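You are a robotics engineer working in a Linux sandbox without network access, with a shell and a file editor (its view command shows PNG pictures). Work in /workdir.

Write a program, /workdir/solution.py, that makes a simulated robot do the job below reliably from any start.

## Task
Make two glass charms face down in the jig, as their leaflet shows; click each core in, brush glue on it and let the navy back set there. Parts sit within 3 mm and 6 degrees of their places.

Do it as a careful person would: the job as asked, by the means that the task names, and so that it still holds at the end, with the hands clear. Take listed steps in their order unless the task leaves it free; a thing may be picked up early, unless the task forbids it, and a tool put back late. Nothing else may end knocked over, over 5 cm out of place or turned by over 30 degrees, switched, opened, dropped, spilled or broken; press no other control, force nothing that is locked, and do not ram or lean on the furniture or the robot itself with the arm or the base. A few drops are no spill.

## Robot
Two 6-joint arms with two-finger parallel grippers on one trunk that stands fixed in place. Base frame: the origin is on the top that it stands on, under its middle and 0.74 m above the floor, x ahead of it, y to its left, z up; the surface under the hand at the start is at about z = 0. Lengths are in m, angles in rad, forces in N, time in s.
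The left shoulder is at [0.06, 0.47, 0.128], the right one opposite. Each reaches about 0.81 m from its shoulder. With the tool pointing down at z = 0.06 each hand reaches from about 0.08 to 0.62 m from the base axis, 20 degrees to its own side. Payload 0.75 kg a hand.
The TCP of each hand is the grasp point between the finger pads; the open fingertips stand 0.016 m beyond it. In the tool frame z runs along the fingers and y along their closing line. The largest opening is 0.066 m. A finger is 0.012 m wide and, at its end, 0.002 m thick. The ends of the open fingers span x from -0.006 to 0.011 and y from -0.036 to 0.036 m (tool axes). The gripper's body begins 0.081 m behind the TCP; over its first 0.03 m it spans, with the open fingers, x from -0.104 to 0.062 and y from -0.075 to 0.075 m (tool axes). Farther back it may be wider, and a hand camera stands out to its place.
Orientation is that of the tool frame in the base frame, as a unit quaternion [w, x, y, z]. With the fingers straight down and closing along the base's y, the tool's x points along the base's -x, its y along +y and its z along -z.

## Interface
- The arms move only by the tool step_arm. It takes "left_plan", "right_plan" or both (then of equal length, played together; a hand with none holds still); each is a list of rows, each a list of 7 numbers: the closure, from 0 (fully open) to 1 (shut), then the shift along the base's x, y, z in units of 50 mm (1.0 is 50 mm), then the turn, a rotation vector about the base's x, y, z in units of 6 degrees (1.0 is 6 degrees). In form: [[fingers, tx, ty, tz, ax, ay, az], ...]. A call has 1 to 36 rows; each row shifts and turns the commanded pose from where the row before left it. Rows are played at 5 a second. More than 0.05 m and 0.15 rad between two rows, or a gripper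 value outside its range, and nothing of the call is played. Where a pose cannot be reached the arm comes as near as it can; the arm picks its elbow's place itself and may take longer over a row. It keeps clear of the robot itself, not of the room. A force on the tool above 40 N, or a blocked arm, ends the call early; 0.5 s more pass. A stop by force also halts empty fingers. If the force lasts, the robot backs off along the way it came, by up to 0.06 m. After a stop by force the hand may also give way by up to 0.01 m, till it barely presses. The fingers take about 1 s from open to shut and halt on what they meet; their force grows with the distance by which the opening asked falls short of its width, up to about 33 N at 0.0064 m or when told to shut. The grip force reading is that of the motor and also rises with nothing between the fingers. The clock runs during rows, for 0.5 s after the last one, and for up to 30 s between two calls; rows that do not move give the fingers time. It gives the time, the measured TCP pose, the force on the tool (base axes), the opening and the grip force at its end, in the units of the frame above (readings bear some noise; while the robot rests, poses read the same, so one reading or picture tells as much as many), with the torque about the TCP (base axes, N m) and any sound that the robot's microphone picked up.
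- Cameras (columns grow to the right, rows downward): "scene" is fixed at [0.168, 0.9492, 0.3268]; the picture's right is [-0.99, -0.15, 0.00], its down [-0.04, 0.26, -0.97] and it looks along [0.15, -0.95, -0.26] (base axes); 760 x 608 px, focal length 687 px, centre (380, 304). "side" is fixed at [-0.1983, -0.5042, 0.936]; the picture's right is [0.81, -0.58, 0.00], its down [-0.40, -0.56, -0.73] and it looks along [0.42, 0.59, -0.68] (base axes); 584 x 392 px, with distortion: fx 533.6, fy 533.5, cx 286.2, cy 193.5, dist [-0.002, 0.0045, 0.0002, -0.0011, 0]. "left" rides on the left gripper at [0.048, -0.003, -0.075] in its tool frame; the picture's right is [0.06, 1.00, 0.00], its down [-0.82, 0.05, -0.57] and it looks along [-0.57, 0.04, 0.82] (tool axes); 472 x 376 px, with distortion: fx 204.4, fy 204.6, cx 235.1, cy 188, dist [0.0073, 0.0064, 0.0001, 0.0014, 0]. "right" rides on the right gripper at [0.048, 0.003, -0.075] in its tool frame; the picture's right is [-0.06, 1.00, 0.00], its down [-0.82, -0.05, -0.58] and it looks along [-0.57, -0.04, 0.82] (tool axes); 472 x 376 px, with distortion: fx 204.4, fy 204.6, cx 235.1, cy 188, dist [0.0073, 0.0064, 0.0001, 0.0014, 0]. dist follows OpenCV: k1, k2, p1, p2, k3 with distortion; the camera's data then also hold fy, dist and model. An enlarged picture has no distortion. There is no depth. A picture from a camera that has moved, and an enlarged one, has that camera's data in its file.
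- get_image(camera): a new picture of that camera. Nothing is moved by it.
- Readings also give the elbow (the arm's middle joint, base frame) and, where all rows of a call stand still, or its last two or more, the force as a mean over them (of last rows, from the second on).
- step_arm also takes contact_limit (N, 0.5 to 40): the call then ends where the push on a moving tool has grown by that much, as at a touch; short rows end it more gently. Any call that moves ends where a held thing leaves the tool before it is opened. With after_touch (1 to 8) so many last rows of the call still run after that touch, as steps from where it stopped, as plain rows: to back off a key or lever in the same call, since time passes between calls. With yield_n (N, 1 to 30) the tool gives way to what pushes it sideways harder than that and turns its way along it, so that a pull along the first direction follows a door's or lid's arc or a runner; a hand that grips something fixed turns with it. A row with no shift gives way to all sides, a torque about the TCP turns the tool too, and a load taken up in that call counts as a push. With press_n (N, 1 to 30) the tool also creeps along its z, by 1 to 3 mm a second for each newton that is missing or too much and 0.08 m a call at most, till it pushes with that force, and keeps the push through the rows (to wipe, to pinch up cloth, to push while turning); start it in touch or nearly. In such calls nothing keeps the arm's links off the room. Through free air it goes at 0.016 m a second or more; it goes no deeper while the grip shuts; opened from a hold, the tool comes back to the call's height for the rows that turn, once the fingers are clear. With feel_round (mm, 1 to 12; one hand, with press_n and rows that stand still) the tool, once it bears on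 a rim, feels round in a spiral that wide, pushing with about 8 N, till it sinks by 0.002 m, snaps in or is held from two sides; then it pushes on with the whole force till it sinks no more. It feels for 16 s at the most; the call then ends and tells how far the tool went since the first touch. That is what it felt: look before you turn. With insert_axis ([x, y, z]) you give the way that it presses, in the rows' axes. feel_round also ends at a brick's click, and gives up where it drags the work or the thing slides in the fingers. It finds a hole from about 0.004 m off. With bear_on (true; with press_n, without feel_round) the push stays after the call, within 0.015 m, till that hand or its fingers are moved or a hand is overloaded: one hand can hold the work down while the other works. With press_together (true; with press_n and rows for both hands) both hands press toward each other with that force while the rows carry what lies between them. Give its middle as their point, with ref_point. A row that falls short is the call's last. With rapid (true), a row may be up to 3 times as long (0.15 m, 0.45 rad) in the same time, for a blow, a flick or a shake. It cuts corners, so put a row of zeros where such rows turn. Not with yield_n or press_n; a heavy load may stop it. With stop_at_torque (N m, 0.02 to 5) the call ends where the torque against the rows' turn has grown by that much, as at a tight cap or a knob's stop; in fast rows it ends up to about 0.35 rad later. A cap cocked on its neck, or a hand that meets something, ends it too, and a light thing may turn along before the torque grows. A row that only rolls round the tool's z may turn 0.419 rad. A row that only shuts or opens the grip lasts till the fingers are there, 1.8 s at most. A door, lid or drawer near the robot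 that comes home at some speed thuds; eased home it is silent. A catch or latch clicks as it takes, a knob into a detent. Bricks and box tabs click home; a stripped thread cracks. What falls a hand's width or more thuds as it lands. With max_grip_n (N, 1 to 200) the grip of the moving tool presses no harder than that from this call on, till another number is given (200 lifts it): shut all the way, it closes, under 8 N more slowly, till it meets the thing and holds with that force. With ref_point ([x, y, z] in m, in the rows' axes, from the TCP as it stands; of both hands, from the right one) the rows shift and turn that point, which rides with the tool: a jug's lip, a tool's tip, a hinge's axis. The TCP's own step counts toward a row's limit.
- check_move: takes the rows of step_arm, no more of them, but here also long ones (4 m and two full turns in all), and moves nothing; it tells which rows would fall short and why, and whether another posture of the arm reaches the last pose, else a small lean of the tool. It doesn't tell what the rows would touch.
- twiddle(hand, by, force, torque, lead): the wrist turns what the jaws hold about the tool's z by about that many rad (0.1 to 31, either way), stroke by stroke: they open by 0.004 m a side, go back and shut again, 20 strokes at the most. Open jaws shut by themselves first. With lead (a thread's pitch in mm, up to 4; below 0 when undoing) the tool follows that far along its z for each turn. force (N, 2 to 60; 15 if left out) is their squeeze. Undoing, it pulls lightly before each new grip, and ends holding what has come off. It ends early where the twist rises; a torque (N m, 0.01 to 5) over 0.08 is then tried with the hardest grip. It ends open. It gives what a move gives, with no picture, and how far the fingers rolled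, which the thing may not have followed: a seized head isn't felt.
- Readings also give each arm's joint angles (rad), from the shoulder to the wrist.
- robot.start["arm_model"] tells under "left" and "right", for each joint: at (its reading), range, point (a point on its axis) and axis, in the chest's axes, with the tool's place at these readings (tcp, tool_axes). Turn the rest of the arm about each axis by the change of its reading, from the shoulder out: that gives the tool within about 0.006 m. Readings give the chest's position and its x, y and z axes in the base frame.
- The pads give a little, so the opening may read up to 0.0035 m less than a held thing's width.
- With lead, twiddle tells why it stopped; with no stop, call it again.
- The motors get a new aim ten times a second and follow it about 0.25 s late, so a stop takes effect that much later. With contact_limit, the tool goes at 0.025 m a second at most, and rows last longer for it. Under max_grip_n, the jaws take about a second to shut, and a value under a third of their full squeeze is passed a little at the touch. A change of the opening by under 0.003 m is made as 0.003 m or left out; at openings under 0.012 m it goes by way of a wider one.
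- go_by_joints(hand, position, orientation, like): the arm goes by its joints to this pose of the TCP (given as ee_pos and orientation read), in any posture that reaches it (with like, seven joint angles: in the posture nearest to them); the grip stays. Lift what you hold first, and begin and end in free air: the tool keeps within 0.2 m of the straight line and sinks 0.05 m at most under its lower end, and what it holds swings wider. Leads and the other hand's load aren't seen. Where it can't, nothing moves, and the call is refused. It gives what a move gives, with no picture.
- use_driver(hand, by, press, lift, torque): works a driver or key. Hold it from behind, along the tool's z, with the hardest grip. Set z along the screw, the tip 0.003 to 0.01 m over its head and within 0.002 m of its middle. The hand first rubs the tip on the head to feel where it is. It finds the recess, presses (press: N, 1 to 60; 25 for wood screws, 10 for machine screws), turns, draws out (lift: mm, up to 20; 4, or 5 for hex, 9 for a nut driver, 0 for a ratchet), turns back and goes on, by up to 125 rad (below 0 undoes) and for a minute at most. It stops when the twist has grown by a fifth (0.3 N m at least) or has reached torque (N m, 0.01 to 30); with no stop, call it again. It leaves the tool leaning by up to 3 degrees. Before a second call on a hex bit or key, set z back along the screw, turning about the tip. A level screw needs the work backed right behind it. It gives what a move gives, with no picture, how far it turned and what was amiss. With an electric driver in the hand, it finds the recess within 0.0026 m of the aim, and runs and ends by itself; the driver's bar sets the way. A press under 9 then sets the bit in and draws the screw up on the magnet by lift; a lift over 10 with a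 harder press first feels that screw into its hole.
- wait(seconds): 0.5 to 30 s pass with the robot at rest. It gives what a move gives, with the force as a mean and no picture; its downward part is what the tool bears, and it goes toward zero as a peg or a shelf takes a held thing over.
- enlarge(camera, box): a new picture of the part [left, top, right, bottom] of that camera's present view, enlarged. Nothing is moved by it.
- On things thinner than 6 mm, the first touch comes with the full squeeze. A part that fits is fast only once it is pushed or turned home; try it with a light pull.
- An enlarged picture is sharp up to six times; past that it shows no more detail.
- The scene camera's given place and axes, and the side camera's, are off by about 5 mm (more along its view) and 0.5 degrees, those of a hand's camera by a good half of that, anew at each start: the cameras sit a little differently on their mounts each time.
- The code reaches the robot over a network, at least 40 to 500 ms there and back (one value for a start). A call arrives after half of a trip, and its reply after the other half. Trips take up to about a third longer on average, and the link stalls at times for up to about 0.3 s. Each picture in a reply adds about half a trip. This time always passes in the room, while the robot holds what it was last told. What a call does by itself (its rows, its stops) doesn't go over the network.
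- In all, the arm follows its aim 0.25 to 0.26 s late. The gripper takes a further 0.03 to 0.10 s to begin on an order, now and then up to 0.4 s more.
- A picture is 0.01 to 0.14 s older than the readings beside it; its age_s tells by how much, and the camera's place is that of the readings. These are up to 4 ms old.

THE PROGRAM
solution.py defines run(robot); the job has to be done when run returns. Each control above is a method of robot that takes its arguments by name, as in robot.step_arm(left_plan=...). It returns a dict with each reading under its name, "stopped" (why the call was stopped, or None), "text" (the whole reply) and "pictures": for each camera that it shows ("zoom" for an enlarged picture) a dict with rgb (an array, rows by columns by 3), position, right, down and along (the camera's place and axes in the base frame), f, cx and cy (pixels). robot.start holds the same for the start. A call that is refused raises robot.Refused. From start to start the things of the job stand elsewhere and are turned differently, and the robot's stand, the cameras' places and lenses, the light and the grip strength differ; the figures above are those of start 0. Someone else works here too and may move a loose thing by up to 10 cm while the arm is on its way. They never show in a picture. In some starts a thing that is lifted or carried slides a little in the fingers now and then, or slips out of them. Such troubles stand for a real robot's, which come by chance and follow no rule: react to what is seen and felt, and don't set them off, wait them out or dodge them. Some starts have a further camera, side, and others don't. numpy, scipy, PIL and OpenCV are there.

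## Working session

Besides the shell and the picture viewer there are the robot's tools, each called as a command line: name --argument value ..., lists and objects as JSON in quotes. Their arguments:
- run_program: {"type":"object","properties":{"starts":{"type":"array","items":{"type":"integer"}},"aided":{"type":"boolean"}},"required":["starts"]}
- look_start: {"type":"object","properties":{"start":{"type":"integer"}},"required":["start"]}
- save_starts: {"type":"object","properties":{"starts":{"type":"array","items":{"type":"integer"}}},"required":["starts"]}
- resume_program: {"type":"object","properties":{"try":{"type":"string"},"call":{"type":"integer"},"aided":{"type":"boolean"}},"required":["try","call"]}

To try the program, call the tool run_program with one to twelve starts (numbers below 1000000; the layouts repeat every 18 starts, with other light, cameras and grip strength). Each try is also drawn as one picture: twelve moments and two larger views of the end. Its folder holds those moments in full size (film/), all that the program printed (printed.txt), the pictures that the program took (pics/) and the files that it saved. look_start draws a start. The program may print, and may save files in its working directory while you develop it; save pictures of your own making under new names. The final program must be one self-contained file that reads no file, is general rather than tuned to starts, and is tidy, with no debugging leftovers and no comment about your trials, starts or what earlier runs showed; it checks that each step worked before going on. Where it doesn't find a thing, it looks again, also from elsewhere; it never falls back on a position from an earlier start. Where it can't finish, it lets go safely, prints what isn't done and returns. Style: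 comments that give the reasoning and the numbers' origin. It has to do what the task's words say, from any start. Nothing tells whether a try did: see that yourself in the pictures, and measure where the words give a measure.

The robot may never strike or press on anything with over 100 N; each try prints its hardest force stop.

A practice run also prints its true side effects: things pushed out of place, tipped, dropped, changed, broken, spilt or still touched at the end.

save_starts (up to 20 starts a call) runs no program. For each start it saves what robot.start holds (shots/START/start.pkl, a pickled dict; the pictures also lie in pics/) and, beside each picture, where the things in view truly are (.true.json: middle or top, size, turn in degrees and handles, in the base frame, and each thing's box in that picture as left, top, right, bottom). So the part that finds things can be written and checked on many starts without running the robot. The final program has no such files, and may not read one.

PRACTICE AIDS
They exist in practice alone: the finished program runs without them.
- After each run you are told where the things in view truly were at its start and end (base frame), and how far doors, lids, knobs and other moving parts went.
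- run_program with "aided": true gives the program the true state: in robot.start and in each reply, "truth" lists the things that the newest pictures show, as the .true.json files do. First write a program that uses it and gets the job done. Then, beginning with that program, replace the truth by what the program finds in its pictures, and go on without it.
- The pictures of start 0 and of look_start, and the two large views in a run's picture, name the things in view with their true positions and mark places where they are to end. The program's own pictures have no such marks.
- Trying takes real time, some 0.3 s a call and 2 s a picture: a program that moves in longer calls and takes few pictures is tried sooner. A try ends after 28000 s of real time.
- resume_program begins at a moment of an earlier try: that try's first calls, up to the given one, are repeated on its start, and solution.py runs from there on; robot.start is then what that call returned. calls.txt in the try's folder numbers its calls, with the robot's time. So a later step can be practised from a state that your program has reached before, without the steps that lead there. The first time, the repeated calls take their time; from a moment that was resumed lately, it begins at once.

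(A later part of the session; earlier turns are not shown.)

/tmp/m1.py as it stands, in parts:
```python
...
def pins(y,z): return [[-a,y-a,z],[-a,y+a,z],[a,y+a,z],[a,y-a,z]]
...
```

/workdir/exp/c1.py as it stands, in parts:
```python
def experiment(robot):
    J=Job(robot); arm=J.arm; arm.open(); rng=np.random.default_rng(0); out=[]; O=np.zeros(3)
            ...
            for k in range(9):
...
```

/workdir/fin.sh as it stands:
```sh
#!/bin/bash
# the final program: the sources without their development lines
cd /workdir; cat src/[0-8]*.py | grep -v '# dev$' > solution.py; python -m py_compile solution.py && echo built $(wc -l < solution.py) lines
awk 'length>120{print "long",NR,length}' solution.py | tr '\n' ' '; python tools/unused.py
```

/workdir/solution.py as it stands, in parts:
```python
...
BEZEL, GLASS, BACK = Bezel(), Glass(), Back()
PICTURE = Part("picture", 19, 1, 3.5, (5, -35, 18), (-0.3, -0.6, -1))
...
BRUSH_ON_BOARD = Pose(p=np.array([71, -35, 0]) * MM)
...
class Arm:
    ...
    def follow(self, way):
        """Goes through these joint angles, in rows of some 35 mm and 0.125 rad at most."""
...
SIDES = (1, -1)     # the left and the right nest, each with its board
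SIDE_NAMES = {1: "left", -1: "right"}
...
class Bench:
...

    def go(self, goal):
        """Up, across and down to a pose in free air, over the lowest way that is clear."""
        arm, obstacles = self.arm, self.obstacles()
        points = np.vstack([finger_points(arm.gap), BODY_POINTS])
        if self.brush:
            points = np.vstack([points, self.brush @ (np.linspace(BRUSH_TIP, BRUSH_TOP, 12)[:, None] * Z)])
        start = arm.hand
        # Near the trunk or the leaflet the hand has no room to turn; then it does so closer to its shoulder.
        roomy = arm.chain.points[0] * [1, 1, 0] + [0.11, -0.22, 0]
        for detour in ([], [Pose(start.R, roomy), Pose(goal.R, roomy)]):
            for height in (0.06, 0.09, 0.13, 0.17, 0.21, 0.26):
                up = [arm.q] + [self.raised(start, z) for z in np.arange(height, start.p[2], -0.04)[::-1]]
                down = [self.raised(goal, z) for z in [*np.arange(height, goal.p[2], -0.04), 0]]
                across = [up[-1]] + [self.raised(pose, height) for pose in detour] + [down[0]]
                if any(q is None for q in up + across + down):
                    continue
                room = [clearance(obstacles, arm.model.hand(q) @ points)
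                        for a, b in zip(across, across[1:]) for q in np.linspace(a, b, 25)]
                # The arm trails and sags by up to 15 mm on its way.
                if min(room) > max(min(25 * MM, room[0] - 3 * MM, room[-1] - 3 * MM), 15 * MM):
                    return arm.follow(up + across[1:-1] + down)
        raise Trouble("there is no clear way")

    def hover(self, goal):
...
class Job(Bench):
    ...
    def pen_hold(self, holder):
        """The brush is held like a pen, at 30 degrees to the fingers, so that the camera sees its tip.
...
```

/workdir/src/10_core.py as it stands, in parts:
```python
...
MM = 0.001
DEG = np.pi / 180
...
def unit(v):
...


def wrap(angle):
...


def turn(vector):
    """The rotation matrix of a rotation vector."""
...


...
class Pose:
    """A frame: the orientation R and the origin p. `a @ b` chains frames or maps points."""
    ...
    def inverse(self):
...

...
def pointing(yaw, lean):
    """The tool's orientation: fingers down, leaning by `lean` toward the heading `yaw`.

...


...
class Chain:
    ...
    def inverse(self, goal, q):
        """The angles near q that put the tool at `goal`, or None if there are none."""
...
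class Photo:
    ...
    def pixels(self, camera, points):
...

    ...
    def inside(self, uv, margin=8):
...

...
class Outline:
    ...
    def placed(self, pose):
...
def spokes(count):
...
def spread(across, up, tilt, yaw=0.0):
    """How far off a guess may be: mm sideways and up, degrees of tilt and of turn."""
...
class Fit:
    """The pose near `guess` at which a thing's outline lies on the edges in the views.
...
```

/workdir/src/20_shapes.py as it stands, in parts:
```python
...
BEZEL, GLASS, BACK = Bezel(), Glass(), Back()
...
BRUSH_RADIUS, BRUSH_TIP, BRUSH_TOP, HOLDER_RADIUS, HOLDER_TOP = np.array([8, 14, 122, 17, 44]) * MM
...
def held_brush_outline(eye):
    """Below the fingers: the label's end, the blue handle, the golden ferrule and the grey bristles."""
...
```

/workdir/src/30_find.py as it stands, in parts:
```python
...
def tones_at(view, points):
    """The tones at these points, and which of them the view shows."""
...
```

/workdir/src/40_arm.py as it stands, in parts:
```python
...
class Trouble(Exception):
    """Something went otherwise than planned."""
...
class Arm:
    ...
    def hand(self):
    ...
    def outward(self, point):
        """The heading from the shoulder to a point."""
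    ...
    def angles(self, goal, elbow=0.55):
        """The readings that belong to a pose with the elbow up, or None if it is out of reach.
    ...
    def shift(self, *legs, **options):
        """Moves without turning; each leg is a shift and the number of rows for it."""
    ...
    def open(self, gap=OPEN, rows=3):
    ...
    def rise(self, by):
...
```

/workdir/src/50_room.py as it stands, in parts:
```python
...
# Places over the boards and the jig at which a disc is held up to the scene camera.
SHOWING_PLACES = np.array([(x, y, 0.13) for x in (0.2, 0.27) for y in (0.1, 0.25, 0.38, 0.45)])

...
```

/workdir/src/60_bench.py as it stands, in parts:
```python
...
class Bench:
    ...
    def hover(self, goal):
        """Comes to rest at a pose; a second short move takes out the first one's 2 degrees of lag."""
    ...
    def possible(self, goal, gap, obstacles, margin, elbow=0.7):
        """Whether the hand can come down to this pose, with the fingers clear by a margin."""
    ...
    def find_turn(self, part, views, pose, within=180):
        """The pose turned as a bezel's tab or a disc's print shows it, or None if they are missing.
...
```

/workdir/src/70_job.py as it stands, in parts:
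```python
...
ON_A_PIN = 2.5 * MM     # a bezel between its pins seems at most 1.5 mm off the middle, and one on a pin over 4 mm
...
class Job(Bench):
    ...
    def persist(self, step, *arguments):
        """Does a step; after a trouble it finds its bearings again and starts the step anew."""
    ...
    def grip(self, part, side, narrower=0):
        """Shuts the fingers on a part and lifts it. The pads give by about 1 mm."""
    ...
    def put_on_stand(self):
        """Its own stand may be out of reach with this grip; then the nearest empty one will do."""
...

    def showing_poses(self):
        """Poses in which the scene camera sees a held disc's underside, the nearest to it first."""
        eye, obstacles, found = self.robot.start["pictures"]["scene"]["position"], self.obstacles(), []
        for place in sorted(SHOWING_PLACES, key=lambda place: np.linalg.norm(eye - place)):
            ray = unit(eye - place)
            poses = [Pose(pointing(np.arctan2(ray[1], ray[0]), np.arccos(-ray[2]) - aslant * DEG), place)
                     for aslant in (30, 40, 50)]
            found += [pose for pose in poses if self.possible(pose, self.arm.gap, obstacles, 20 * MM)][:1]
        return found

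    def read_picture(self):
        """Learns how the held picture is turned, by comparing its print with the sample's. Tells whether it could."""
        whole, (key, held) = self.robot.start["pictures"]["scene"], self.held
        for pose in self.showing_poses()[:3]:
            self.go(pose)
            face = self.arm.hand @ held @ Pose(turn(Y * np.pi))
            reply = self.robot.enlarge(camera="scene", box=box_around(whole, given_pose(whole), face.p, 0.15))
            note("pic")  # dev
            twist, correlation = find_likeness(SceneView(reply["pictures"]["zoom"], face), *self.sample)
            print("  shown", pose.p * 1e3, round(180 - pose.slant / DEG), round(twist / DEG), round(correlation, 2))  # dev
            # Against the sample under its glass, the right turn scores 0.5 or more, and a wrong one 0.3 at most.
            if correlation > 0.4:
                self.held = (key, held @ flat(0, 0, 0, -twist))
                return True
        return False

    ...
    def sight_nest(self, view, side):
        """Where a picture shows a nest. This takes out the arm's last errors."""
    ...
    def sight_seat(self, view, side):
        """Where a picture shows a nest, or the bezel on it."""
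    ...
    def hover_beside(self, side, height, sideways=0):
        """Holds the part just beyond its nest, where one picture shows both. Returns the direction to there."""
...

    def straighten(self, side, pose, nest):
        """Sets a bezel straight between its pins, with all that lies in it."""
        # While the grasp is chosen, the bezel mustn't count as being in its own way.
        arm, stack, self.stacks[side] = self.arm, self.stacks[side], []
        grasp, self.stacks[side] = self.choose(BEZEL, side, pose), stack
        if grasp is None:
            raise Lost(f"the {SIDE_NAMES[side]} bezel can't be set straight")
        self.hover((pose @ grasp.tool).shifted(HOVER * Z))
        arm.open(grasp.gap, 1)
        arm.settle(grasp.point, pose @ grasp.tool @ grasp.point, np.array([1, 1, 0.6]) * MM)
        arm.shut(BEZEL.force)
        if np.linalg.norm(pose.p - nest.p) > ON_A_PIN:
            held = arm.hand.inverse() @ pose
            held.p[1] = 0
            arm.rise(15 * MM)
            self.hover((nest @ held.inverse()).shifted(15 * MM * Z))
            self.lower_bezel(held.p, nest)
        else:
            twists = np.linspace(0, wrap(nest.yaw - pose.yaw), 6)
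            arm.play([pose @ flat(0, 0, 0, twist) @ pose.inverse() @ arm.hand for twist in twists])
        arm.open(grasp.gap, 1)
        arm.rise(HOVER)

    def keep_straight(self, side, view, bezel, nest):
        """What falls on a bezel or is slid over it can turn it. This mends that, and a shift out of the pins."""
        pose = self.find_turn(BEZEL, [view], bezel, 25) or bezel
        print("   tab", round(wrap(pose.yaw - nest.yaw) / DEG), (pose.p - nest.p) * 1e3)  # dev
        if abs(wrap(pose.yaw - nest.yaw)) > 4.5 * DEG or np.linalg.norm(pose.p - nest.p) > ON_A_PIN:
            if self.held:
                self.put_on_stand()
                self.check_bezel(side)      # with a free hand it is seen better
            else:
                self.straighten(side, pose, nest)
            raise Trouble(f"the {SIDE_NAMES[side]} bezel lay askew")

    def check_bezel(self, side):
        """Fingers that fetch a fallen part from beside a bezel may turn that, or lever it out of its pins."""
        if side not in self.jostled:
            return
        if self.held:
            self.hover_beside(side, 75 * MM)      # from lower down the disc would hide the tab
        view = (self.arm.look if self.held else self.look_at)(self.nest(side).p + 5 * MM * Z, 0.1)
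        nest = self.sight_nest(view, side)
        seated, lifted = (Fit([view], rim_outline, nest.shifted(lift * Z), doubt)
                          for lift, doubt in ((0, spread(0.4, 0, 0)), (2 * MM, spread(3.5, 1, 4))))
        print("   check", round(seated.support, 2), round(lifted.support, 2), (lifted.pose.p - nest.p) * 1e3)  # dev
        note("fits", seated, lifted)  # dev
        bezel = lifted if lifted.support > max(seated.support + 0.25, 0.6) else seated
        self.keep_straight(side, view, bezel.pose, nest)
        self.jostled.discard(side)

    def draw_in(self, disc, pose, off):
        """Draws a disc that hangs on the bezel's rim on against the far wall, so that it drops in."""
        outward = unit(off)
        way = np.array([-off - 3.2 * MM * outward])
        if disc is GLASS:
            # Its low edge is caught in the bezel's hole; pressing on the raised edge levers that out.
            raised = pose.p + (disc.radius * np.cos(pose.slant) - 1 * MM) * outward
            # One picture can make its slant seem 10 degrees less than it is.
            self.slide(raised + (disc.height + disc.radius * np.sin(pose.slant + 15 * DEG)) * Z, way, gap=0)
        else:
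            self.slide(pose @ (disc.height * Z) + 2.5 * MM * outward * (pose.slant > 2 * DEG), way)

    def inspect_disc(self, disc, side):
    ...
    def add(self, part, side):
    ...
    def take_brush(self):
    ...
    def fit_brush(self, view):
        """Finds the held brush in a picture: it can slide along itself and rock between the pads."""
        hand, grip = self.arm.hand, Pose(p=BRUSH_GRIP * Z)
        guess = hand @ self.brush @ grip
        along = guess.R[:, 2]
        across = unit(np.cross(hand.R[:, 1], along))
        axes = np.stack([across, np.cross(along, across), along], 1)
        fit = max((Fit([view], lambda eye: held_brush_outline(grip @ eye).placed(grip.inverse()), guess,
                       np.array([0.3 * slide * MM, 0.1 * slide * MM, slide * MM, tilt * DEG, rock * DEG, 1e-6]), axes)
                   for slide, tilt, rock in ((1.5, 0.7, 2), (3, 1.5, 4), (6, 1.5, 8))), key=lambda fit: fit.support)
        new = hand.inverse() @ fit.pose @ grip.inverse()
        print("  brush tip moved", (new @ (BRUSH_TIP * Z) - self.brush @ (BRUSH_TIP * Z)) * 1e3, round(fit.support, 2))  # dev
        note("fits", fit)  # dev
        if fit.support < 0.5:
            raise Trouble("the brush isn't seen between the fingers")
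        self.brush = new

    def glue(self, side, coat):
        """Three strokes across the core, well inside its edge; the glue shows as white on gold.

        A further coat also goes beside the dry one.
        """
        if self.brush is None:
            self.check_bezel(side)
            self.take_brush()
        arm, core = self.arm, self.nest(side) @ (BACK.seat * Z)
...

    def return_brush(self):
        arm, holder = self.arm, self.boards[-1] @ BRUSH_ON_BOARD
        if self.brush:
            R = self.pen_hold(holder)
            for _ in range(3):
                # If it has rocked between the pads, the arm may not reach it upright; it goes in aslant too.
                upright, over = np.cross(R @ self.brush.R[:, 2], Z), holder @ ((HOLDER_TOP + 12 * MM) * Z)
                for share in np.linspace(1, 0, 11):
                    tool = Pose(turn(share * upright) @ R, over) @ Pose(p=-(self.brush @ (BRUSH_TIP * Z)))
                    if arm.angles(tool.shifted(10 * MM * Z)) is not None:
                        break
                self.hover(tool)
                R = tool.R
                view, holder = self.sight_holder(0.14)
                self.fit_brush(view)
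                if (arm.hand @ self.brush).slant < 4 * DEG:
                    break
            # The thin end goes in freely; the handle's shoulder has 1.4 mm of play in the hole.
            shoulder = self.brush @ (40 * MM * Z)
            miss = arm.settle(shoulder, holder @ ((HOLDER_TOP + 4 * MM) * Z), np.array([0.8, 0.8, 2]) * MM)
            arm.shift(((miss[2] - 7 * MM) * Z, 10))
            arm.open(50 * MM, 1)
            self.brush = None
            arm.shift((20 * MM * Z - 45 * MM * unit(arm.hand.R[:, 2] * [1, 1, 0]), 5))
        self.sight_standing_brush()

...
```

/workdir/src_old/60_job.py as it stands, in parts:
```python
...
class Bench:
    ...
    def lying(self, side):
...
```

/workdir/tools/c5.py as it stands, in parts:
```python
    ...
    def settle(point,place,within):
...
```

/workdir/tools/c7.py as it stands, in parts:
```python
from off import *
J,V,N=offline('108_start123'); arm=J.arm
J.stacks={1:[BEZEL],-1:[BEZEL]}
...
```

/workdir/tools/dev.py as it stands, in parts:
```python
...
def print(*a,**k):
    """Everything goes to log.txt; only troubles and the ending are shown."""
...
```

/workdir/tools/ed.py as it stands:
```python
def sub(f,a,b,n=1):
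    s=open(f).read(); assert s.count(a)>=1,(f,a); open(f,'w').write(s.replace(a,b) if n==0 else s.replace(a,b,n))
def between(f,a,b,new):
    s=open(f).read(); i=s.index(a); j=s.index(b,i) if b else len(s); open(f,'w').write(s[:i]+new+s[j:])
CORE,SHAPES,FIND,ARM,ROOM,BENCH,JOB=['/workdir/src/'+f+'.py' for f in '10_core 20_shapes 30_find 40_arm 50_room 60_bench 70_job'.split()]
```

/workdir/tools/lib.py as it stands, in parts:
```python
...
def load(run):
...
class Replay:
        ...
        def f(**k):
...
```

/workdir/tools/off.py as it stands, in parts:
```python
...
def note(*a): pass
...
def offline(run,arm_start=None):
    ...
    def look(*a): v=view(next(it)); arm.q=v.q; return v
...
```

View /tmp/c8.png

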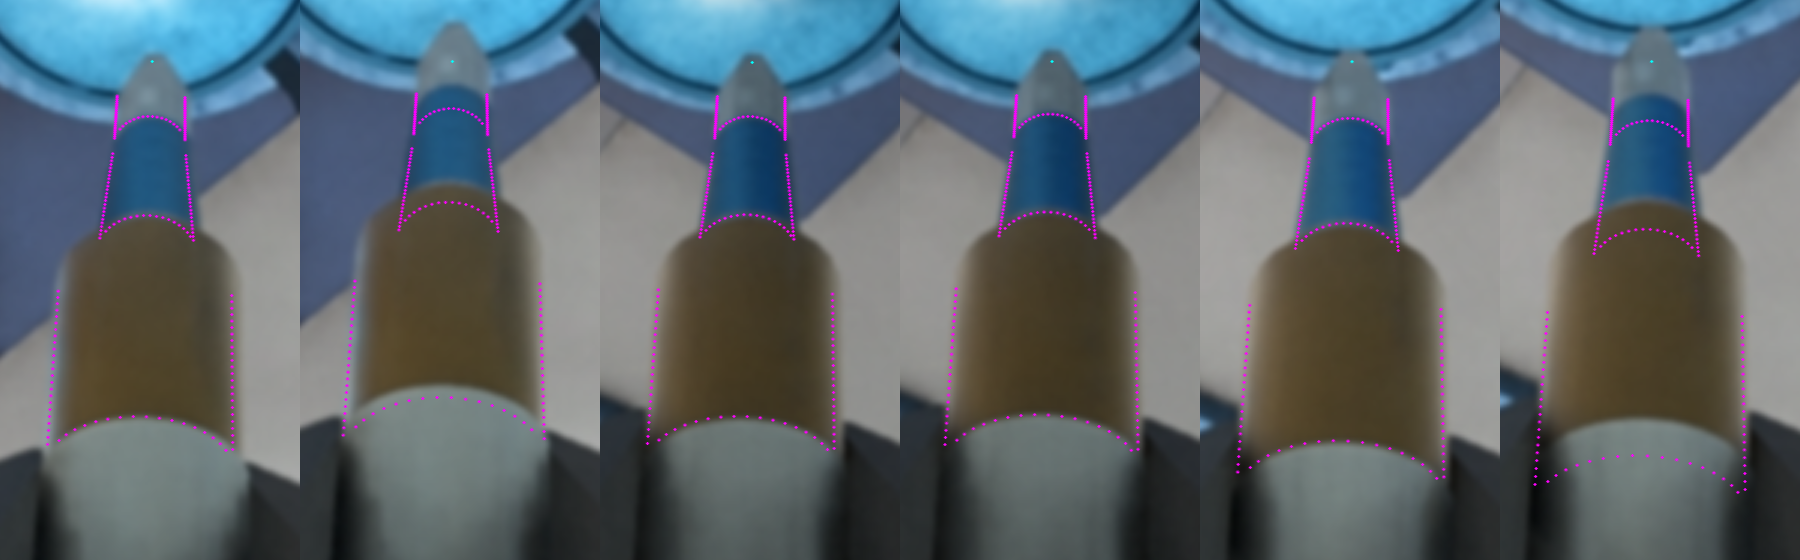

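```bash
cd /workdir && cp -r src src_bak11 && cat > tools/e43.py <<'E'
from ed import *
between(JOB,'        fit = max((Fit([view], lambda eye: held_brush_outline','        new = hand.inverse() @ fit.pose','''        fits = [Fit([view], lambda eye: held_brush_outline(grip @ eye).placed(grip.inverse()), guess,
                    np.array([0.3 * slide * MM, 0.1 * slide * MM, slide * MM, tilt * DEG, rock * DEG, 1e-6]), axes)
                for slide, tilt, rock in ((0.7, 0.7, 1), (1.5, 0.7, 2), (3, 1.5, 4), (6, 1.5, 8))]
        print("   fits", [(round(f.support, 2), ((hand.inverse() @ f.pose @ grip.inverse() @ (BRUSH_TIP * Z)) * 1e3).round(1).tolist()) for f in fits])  # dev
        # Only its width tells how far along the line of sight it is, so a larger move has to fit clearly better.
        fit = next(fit for fit in fits if fit.support > max(other.support for other in fits) - 0.07)
''')
between(JOB,'    def glue(self, side, coat):','    def return_brush(self):','''    def stroke(self, core, coat):
        """Three strokes across the core, well inside its edge. A further coat also goes beside the dry one."""
        arm, tip = self.arm, self.brush @ (BRUSH_TIP * Z)
        # Sideways strokes take the first joint only, so the tip keeps its height.
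        away, sideways, _ = turn(Z * arm.outward(core)).T
        for offset, length in [(7.5, 13), (0, 19), (-7.5, 13)] + [(13.5, 6), (-13.5, 6)] * (coat > 0):
            # The glue takes from 3 mm away, so it begins before the stroke does, and the tip is
            # brought into line well above.
            start = core + (offset * away + (length / 2 - 2) * sideways) * MM
            arm.settle(tip, start + 13 * MM * Z, np.array([2.5, 2.5, 3]) * MM)
            arm.settle(tip, start + 1 * MM * Z, np.array([2, 2, 1]) * MM)
            arm.shift((-length * MM * sideways, 10))
            note("stroke", arm.hand @ tip - core)  # dev
            arm.rise(15 * MM)

    def glue(self, side, coat):
        """Brushes the core till the glue shows as white on gold."""
        if self.brush is None:
            self.check_bezel(side)
            self.take_brush()
        arm, core = self.arm, self.nest(side) @ (BACK.seat * Z)
        R = pointing(arm.outward(core), 27 * DEG)     # with more lean the wrist would be nearly straight here
        above = Pose(R, core + 22 * MM * Z - R @ (self.brush @ (BRUSH_TIP * Z)))
        self.hover(above)
        before = arm.look(core + 18 * MM * Z, 0.11)
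        self.fit_brush(before)
        core, covered = self.sight_seat(before, side) @ (BACK.seat * Z), 0
        face = core + np.sqrt(np.linspace(0.02, 1, 30))[:, None, None] * 15 * MM * spokes(60)
        # The tip's height is known to some millimetres only, so each further pass goes lower.
        for lower in np.array([0, 2, 4, 6]) * MM:
            if covered < 0.03:
                self.glued_at = arm.reply["time"]
            self.stroke(core - lower * Z, coat)
            self.hover(above)
            after = arm.look(core + 18 * MM * Z, 0.11)
            note("pic")  # dev
            covered = (tones_at(before, face)[0][..., 2] - tones_at(after, face)[0][..., 2] > 0.15).mean()
            print("  glued", round(covered, 2))  # dev
            # The core's middle is white already, so a full coat turns only a sixth to a third of it paler.
            if coat or covered > (0.05 if lower else 0.1):
                return
        self.return_brush()
        raise Trouble(f"no glue is seen on the {SIDE_NAMES[side]} core")

''')
between(JOB,'    def check_bezel(self, side):','    def draw_in(','''    def check_bezel(self, side):
        """A part that falls on a bezel, or fingers that fetch it from there, can knock that out of its pins."""
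        if side not in self.jostled:
            return
        if self.held:
            self.hover_beside(side, 75 * MM)      # from lower down the disc would hide the tab
        view = (self.arm.look if self.held else self.look_at)(self.nest(side).p + 5 * MM * Z, 0.1)
        nest = self.sight_nest(view, side)
        bezel = Fit([view], rim_outline, nest, spread(0.4, 0, 0))
        # In its place its rim scores over 0.7, and elsewhere under 0.5.
        if bezel.support < 0.65:
            shifted = max((Fit([view], rim_outline, nest.shifted((off + 2 * Z) * MM), spread(3.5, 1, 4))
                           for off in (0, *8 * spokes(6), *16 * spokes(10))), key=lambda fit: fit.support)
            if shifted.support > max(bezel.support + 0.25, 0.6):
                bezel = shifted
        print("   check", round(bezel.support, 2), (bezel.pose.p - nest.p) * 1e3)  # dev
        note("fits", bezel)  # dev
        if self.stacks[side] == [BEZEL] and (bezel.support < 0.4 or np.linalg.norm(bezel.pose.p - nest.p) > ON_A_PIN):
            if self.held:
                self.put_on_stand()
            self.stacks[side], self.lying[BEZEL, side] = [], bezel.pose
            self.unsure.add((BEZEL, side))
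            self.persist(self.add, BEZEL, side)
            raise Trouble(f"the {SIDE_NAMES[side]} bezel had to be laid anew")
        self.keep_straight(side, view, bezel.pose, nest)
        self.jostled.discard(side)

''')
sub(JOB,'''        pose = self.find_turn(BEZEL, [view], bezel, 25) or bezel
''','''        shifted = np.linalg.norm(bezel.p - nest.p) > ON_A_PIN
        pose = self.find_turn(BEZEL, [view], bezel, 180 if shifted else 25) or bezel
''')
sub(JOB,'''        if abs(wrap(pose.yaw - nest.yaw)) > 4.5 * DEG or np.linalg.norm(pose.p - nest.p) > ON_A_PIN:''',
'''        if shifted or abs(wrap(pose.yaw - nest.yaw)) > 4.5 * DEG:''')
between(JOB,'    def showing_poses(self):','    def read_picture(self):','''    def showing_poses(self):
        """Poses in which the scene camera sees a held disc's underside, the one that shows it largest first."""
        eye, obstacles, found = self.robot.start["pictures"]["scene"]["position"], self.obstacles(), []
        for place in SHOWING_PLACES:
            ray = unit(eye - place)
            below = unit(np.cross(ray, np.cross(ray, Z)))
            # The wrist can seldom point right at the camera, so the fingers point below and beside it.
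            for aslant, around in product(np.array([30, 40, 50, 58]) * DEG, np.array([0, 25, -25, 50, -50]) * DEG):
                along = np.cos(aslant) * ray + np.sin(aslant) * turn(around * ray) @ below
                pose = Pose(pointing(np.arctan2(along[1], along[0]), np.arccos(-along[2])), place)
                if self.possible(pose, self.arm.gap, obstacles, 20 * MM):
                    found.append((np.linalg.norm(eye - place) / np.sqrt(np.cos(aslant)), pose))
                    break
        return [pose for _, pose in sorted(found, key=lambda f: f[0])]

''')
sub(ROOM,'for y in (0.1, 0.25, 0.38, 0.45)])','for y in (0.1, 0.25, 0.38, 0.45, 0.52)])')
E
python tools/e43.py && ./fin.sh
cat > tools/c6.py <<'E'
from off import *
J,V,N=offline('108_start120'); arm=J.arm; arm.gap=.037
del J.go; arm.follow=lambda w:None
eyes={tuple(json.load(open(f))['position']) for f in glob.glob('runs/10[248]*/pics/000_scene.json')}
q0=arm.angles(Pose(pointing(0,0),(.3,.3,.06)))
for e in sorted(eyes):
    J.robot.start['pictures']['scene']['position']=np.array(e); P=J.showing_poses(); out=[]
    for p in P[:3]:
        arm.q=q0
        try: J.go(p); ok='ok'
        except Trouble: ok='NOWAY'
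        arm.q=arm.angles(p)
        try: J.go(Pose(pointing(-.8,0),(.3,.2,.08)))
        except Trouble: ok+=' NOBACK'
        out.append((p.p[:2].round(2).tolist(),round(np.degrees(np.arccos(p.R[:,2]@unit(e-p.p)))),ok))
    print(np.round(e,2),len(P),out)
E
sed -i 's/helds,side in .*:/helds,side in [(338,[348,370],1),(421,[433,457],-1)]:/' tools/c5.py
cat > tools/c9.py <<'E'
from off import *
J,V,N=offline('108_start123'); arm=J.arm
J.stacks={1:[BEZEL],-1:[BEZEL]}; J.lying={k:p for k,p in J.lying.items() if k[0] is not BEZEL}
J.persist=lambda *a:print('relay',J.lying[BEZEL,1].p)
for i in N:
    if i<100 or i>290: continue
    v=V(i)
    for side in SIDES:
        uv=v.pixels(v.camera,J.nest(side)@(23*MM*spokes(8)+7*MM*Z))
        if not v.inside(uv).all() or np.ptp(uv[:,0])<100: continue
        J.stacks={1:[BEZEL],-1:[BEZEL]}; J.jostled={1,-1}; J.look_at=lambda *a:v; J.straighten=lambda *a:print('straighten')
        print(i,side)
        try: J.check_bezel(side)
        except Exception as e: print('  ->',repr(e))
E
(timeout 150 python tools/c5.py > /tmp/o5 2>&1 &  timeout 150 python tools/c6.py > /tmp/o6 2>&1 & timeout 150 python tools/c9.py > /tmp/o7 2>&1 & timeout 150 python tools/c1.py > /tmp/o1 2>&1; wait); grep -v "holder\|stand\|lean" /tmp/o5; cat /tmp/o6 /tmp/o7; grep "fits\|held" /tmp/o1
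```

```text
built 2481 lines
unused local board_outline {'eye'}
unused local rim_outline {'eye'}
unused local outline {'eye'}
unused attrs set()
False False
[323, 338, 348, 370, 375, 381, 386, 397, 404, 416, 421, 433, 457, 460]
held [-0.48 -0.   -0.88] [30.1  0.  53. ]
   fits [(np.float64(0.65), [32.3, 0.0, 53.5]), (np.float64(0.68), [32.3, 0.1, 54.0]), (np.float64(0.68), [32.3, 0.1, 54.4]), (np.float64(0.72), [32.1, 0.2, 59.7])]
  brush tip moved [2.26 0.01 0.44] 0.65
348 held [-0.51 -0.   -0.86] [32.3  0.  53.5] seat [ 0.   0.3 -0. ]
   fits [(np.float64(0.73), [32.4, 0.1, 53.4]), (np.float64(0.74), [32.4, 0.1, 53.5]), (np.float64(0.73), [32.4, 0.1, 54.1]), (np.float64(0.74), [32.1, 0.1, 59.4])]
  brush tip moved [ 0.09  0.08 -0.03] 0.73
370 held [-0.51 -0.01 -0.86] [32.4  0.1 53.4] seat [-0.   0.3 -0. ]
held [-0.49 -0.   -0.87] [30.3  0.  52.9]
   fits [(np.float64(0.68), [29.6, -0.0, 50.8]), (np.float64(0.66), [29.6, -0.0, 51.3]), (np.float64(0.72), [29.5, 0.0, 52.9]), (np.float64(0.83), [29.3, 0.1, 56.2])]
  brush tip moved [-1.    0.06  3.29] 0.83
433 held [-0.54  0.01 -0.84] [29.3  0.1 56.2] seat [-0.1 -0.4  0.9]
   fits [(np.float64(0.78), [29.3, 0.3, 56.2]), (np.float64(0.78), [29.3, 0.3, 56.2]), (np.float64(0.74), [29.3, 0.3, 55.8]), (np.float64(0.77), [29.3, 0.3, 56.2])]
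  brush tip moved [-0.05  0.2   0.01] 0.78
457 held [-0.54  0.   -0.84] [29.3  0.3 56.2] seat [ 0.3 -0.2  0.7]
[-0.47 -0.64  0.49] 10 [([0.2, 0.1], 30, 'ok'), ([0.27, 0.1], 30, 'ok'), ([0.2, 0.25], 30, 'ok')]
[-0.44 -0.59  0.54] 10 [([0.2, 0.1], 30, 'ok'), ([0.27, 0.1], 30, 'ok'), ([0.2, 0.25], 30, 'ok')]
[-0.44 -0.66  0.34] 10 [([0.2, 0.1], 30, 'ok'), ([0.27, 0.1], 30, 'ok'), ([0.2, 0.25], 30, 'ok')]
[-0.43 -0.67  0.53] 10 [([0.2, 0.1], 30, 'ok'), ([0.27, 0.1], 30, 'ok'), ([0.2, 0.25], 30, 'ok')]
[-0.43 -0.61  0.52] 10 [([0.2, 0.1], 30, 'ok'), ([0.27, 0.1], 30, 'ok'), ([0.2, 0.25], 30, 'ok')]
[-0.42 -0.72  0.39] 10 [([0.2, 0.1], 30, 'ok'), ([0.27, 0.1], 30, 'ok'), ([0.2, 0.25], 30, 'ok')]
[-0.42 -0.68  0.54] 10 [([0.2, 0.1], 30, 'ok'), ([0.27, 0.1], 30, 'ok'), ([0.2, 0.25], 30, 'ok')]
[-0.42 -0.65  0.54] 10 [([0.2, 0.1], 30, 'ok'), ([0.27, 0.1], 30, 'ok'), ([0.2, 0.25], 30, 'ok')]
[-0.39 -0.62  0.55] 10 [([0.2, 0.1], 30, 'ok'), ([0.27, 0.1], 30, 'ok'), ([0.2, 0.25], 30, 'ok')]
[-0.38 -0.72  0.52] 10 [([0.2, 0.1], 30, 'ok'), ([0.27, 0.1], 30, 'ok'), ([0.2, 0.25], 30, 'ok')]
[-0.37 -0.7   0.38] 10 [([0.2, 0.1], 30, 'ok'), ([0.27, 0.1], 30, 'ok'), ([0.2, 0.25], 30, 'ok')]
[-0.36 -0.66  0.43] 10 [([0.2, 0.1], 30, 'ok'), ([0.27, 0.1], 30, 'ok'), ([0.2, 0.25], 30, 'ok')]
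[-0.36 -0.71  0.39] 10 [([0.2, 0.1], 30, 'ok'), ([0.27, 0.1], 30, 'ok'), ([0.2, 0.25], 30, 'ok')]
[-0.34 -0.69  0.44] 10 [([0.2, 0.1], 30, 'ok'), ([0.27, 0.1], 30, 'ok'), ([0.2, 0.25], 30, 'ok')]
[-0.33 -0.68  0.48] 10 [([0.2, 0.1], 30, 'ok'), ([0.27, 0.1], 30, 'ok'), ([0.2, 0.25], 30, 'ok')]
[-0.33  1.56  0.8 ] 6 [([0.2, 0.52], 30, 'ok'), ([0.27, 0.52], 30, 'ok'), ([0.2, 0.45], 40, 'ok')]
[-0.23  1.17  0.7 ] 6 [([0.2, 0.52], 30, 'NOWAY NOBACK'), ([0.27, 0.52], 40, 'ok'), ([0.27, 0.45], 40, 'ok')]
[-0.18 -0.38  0.47] 10 [([0.2, 0.1], 30, 'ok'), ([0.27, 0.1], 30, 'ok'), ([0.2, 0.25], 30, 'ok')]
[-0.15 -0.5   0.38] 10 [([0.2, 0.1], 30, 'ok'), ([0.27, 0.1], 30, 'ok'), ([0.2, 0.25], 30, 'ok')]
[-0.14  0.88  0.53] 6 [([0.2, 0.52], 40, 'ok'), ([0.27, 0.52], 40, 'ok'), ([0.2, 0.45], 50, 'ok')]
[-0.03  0.91  0.41] 7 [([0.2, 0.52], 30, 'ok'), ([0.27, 0.52], 30, 'ok'), ([0.2, 0.45], 40, 'ok')]
[-0.02  0.9   0.4 ] 8 [([0.2, 0.52], 30, 'ok'), ([0.27, 0.52], 30, 'ok'), ([0.2, 0.45], 40, 'ok')]
[0.03 0.84 0.5 ] 6 [([0.27, 0.52], 40, 'ok'), ([0.2, 0.52], 50, 'ok'), ([0.2, 0.45], 50, 'ok')]
[0.03 0.91 0.49] 7 [([0.2, 0.52], 40, 'ok'), ([0.27, 0.52], 40, 'ok'), ([0.2, 0.45], 40, 'ok')]
[0.05 0.88 0.55] 6 [([0.2, 0.52], 40, 'ok'), ([0.27, 0.52], 40, 'ok'), ([0.2, 0.45], 50, 'ok')]
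[0.05 0.92 0.46] 8 [([0.2, 0.52], 30, 'NOWAY NOBACK'), ([0.27, 0.52], 30, 'ok'), ([0.2, 0.45], 40, 'ok')]
[0.06 0.9  0.36] 8 [([0.2, 0.52], 30, 'ok'), ([0.27, 0.52], 30, 'ok'), ([0.2, 0.45], 30, 'ok')]
[0.07 0.87 0.45] 8 [([0.2, 0.52], 30, 'NOWAY NOBACK'), ([0.27, 0.52], 30, 'ok'), ([0.2, 0.45], 40, 'ok')]
[0.08 0.82 0.46] 7 [([0.2, 0.52], 40, 'ok'), ([0.27, 0.52], 40, 'ok'), ([0.27, 0.45], 40, 'ok')]
[0.09 0.88 0.44] 8 [([0.27, 0.52], 30, 'ok'), ([0.2, 0.52], 40, 'NOWAY NOBACK'), ([0.2, 0.45], 40, 'ok')]
[0.09 0.92 0.44] 8 [([0.27, 0.52], 30, 'ok'), ([0.2, 0.52], 40, 'ok'), ([0.2, 0.45], 40, 'ok')]
[0.1  0.87 0.41] 8 [([0.27, 0.52], 30, 'ok'), ([0.2, 0.52], 40, 'ok'), ([0.2, 0.45], 40, 'ok')]
[0.1  0.92 0.39] 8 [([0.2, 0.52], 30, 'ok'), ([0.27, 0.52], 30, 'ok'), ([0.2, 0.45], 30, 'ok')]
[0.11 0.87 0.38] 8 [([0.27, 0.52], 30, 'ok'), ([0.2, 0.52], 40, 'ok'), ([0.2, 0.45], 30, 'ok')]
[0.17 0.95 0.38] 8 [([0.27, 0.52], 30, 'ok'), ([0.2, 0.52], 40, 'ok'), ([0.2, 0.45], 30, 'ok')]
[0.28 0.91 0.45] 10 [([0.27, 0.52], 30, 'ok'), ([0.2, 0.52], 40, 'NOWAY NOBACK'), ([0.27, 0.45], 30, 'ok')]
116 -1
   check 0.24 [-0.14 -0.57  0.  ]
  -> KeyError((<lib.Bezel object at 0x7fc3a18801a0>, 1))
133 -1
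   check 0.97 [-0.39 -0.17 -0.  ]
   tab -1 [-0.39 -0.17 -0.  ]
168 1
   check 0.95 [15.99 -9.87 -0.57]
relay [0.31 0.2  0.02]
  -> Trouble('the left bezel had to be laid anew')
172 1
   check 0.94 [15.86 -9.57  0.19]
relay [0.31 0.2  0.02]
  -> Trouble('the left bezel had to be laid anew')
190 1
   check 0.98 [15.92 -9.56  0.11]
relay [0.31 0.2  0.02]
  -> Trouble('the left bezel had to be laid anew')
192 1
   check 0.95 [15.79 -9.44  0.4 ]
relay [0.31 0.2  0.02]
  -> Trouble('the left bezel had to be laid anew')
283 1
   check 0.92 [15.87 -9.49  0.94]
relay [0.31 0.2  0.02]
  -> Trouble('the left bezel had to be laid anew')
287 1
   check 0.81 [15.48 -9.74  0.29]
relay [0.31 0.2  0.02]
  -> Trouble('the left bezel had to be laid anew')
held [-0.49 -0.   -0.87] [30.3  0.  52.9]
   fits [(np.float64(0.8), [31.0, 0.2, 51.6]), (np.float64(0.8), [31.0, 0.2, 51.7]), (np.float64(0.8), [30.9, 0.2, 52.2]), (np.float64(0.87), [30.7, 0.1, 56.3])]
389 held [-0.51 -0.   -0.86] [31.   0.2 51.6] tip at [ 2.13 -0.46 28.08]
   fits [(np.float64(0.74), [30.9, 0.0, 51.6]), (np.float64(0.74), [30.9, 0.0, 51.8]), (np.float64(0.73), [30.9, -0.1, 53.6]), (np.float64(0.83), [30.7, -0.3, 56.4])]
411 held [-0.55  0.01 -0.84] [30.7 -0.3 56.4] tip at [ 5.67 -5.95 31.09]
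   fits [(np.float64(0.85), [30.5, -0.3, 56.5]), (np.float64(0.85), [30.5, -0.3, 56.6]), (np.float64(0.84), [30.5, -0.3, 56.6]), (np.float64(0.84), [30.5, -0.3, 56.7])]
416 held [-0.55  0.02 -0.84] [30.5 -0.3 56.5] tip at [  47.14 -294.26   42.96]
held [-0.47 -0.   -0.88] [29.5  0.  53.4]
   fits [(np.float64(0.81), [27.0, -0.1, 53.7]), (np.float64(0.81), [27.0, -0.1, 53.7]), (np.float64(0.81), [27.0, -0.1, 53.7]), (np.float64(0.8), [27.0, -0.1, 53.8])]
710 held [-0.44  0.   -0.9 ] [27.  -0.1 53.7] tip at [ 2.16 -3.32 27.47]
   fits [(np.float64(0.26), [26.4, -1.1, 53.7]), (np.float64(0.47), [20.1, -0.2, 58.7]), (np.float64(0.65), [15.6, 0.6, 60.4]), (np.float64(0.73), [15.6, 0.6, 60.2])]
746 held [-0.19 -0.01 -0.98] [15.6  0.6 60.2] tip at [ 14.73 -15.9   33.5 ]
   fits [(np.float64(0.74), [15.2, 0.7, 60.5]), (np.float64(0.73), [15.1, 0.8, 60.8]), (np.float64(0.65), [18.2, 1.2, 61.8]), (np.float64(0.65), [18.2, 1.2, 62.1])]
750 held [-0.19 -0.01 -0.98] [15.2  0.7 60.5] tip at [  52.35 -299.09   35.51]
```

```bash
cd /workdir && cat > tools/e44.py <<'E'
from ed import *
sub(JOB,'((0.7, 0.7, 1), (1.5, 0.7, 2), (3, 1.5, 4), (6, 1.5, 8))]','((1.5, 0.7, 2), (3, 1.5, 4), (6, 1.5, 8))]')
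sub(JOB,'''        fit = next(fit for fit in fits if fit.support > max(other.support for other in fits) - 0.07)
''','''        best = max(fits, key=lambda fit: fit.support)
        fit = next((fit for fit in fits if fit.support > max(best.support - 0.2, 0.55)), best)
''')
sub(BENCH,'''    def go(self, goal):
        """Up, across and down to a pose in free air, over the lowest way that is clear."""
''','''    def way_to(self, goal):
        """Up, across and down to a pose in free air: the joint angles of the lowest way that is clear, or None."""
''')
sub(BENCH,'''                    return arm.follow(up + across[1:-1] + down)
        raise Trouble("there is no clear way")
''','''                    return up + across[1:-1] + down
        return None

    def go(self, goal):
        way = self.way_to(goal)
        if way is None:
            raise Trouble("there is no clear way")
        self.arm.follow(way)
''')
sub(JOB,'''                if self.possible(pose, self.arm.gap, obstacles, 20 * MM):
                    found''','''                if self.possible(pose, self.arm.gap, obstacles, 20 * MM) and self.way_to(pose):
                    found''')
E
python tools/e44.py && ./fin.sh
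sed -i 's/^for e in sorted(eyes):/for e in sorted(eyes)[14::3]:\n    arm.q=q0/' tools/c6.py
cat > tools/c10.py <<'E'
# runs the new glue() against saved pictures with a stub arm
from off import *
J,V,N=offline('108_start124'); arm=J.arm
J.stacks={1:[BEZEL,GLASS,PICTURE,CORE],-1:[BEZEL,GLASS,PICTURE,CORE]}
for side,pics in [(1,[338,348,370]),(-1,[421,433,457,485,512,542])]:
    it=iter(pics); arm.look=lambda *a:V(next(it),.0145)
    J.hover=lambda g:None; arm.shift=lambda *a,**k:None; arm.rise=lambda *a:None; J.brush=None
    def settle(point,place,within):
        if J.brush: return print('   settle z',round(place[2]*1e3,1))
        R=J.pen_hold(J.boards[-1]@BRUSH_ON_BOARD); arm.q=arm.angles(Pose(R,place-R@point))
    arm.settle=settle; arm.shut=lambda f:setattr(arm,'gap',.015); J.return_brush=lambda:print('returned')
    try: J.glue(side,0); print('ok')
    except Trouble as e: print(e)
E
(timeout 100 python tools/c10.py > /tmp/o5 2>&1 &  timeout 100 python tools/c6.py > /tmp/o6 2>&1; wait); grep -v "holder\|stand\|lean" /tmp/o5 | uniq | grep -v "z 4\|z 3[5-9]" | uniq; cat /tmp/o6; cp solution.py solution_109.py.bak; grep -c "# dev" solution.py
```

```text
built 2488 lines
unused local board_outline {'eye'}
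unused local rim_outline {'eye'}
unused local outline {'eye'}
unused attrs set()
False False
   fits [(np.float64(0.68), [32.3, 0.1, 54.0]), (np.float64(0.68), [32.3, 0.1, 54.4]), (np.float64(0.72), [32.1, 0.2, 59.7])]
  brush tip moved [2.01 0.08 1.09] 0.68
   settle z 29.0
  glued 0.17
ok
   fits [(np.float64(0.69), [29.6, 0.0, 51.3]), (np.float64(0.72), [29.5, 0.0, 53.0]), (np.float64(0.82), [29.3, 0.1, 56.2])]
  brush tip moved [-0.88  0.   -1.52] 0.69
   settle z 29.9
  glued 0.0
   settle z 27.9
  glued 0.0
   settle z 25.9
  glued 0.0
   settle z 23.9
  glued 0.0
returned
no glue is seen on the right core
[-0.33 -0.68  0.48] 10 [([0.2, 0.1], 30, 'ok'), ([0.27, 0.1], 30, 'ok'), ([0.2, 0.25], 30, 'ok')]
[-0.18 -0.38  0.47] 10 [([0.2, 0.1], 30, 'ok'), ([0.27, 0.1], 30, 'ok'), ([0.2, 0.25], 30, 'ok')]
[-0.03  0.91  0.41] 7 [([0.2, 0.52], 30, 'ok'), ([0.27, 0.52], 30, 'ok'), ([0.2, 0.45], 40, 'ok')]
[0.03 0.91 0.49] 7 [([0.2, 0.52], 40, 'ok'), ([0.27, 0.52], 40, 'ok'), ([0.2, 0.45], 40, 'ok')]
[0.06 0.9  0.36] 8 [([0.2, 0.52], 30, 'ok'), ([0.27, 0.52], 30, 'ok'), ([0.2, 0.45], 30, 'ok')]
[0.09 0.88 0.44] 8 [([0.27, 0.52], 30, 'ok'), ([0.2, 0.52], 50, 'ok'), ([0.2, 0.45], 40, 'ok')]
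[0.1  0.92 0.39] 8 [([0.2, 0.52], 30, 'ok'), ([0.27, 0.52], 30, 'ok'), ([0.2, 0.45], 30, 'ok')]
[0.28 0.91 0.45] 10 [([0.27, 0.52], 30, 'ok'), ([0.27, 0.45], 30, 'ok'), ([0.2, 0.52], 50, 'ok')]
0
```

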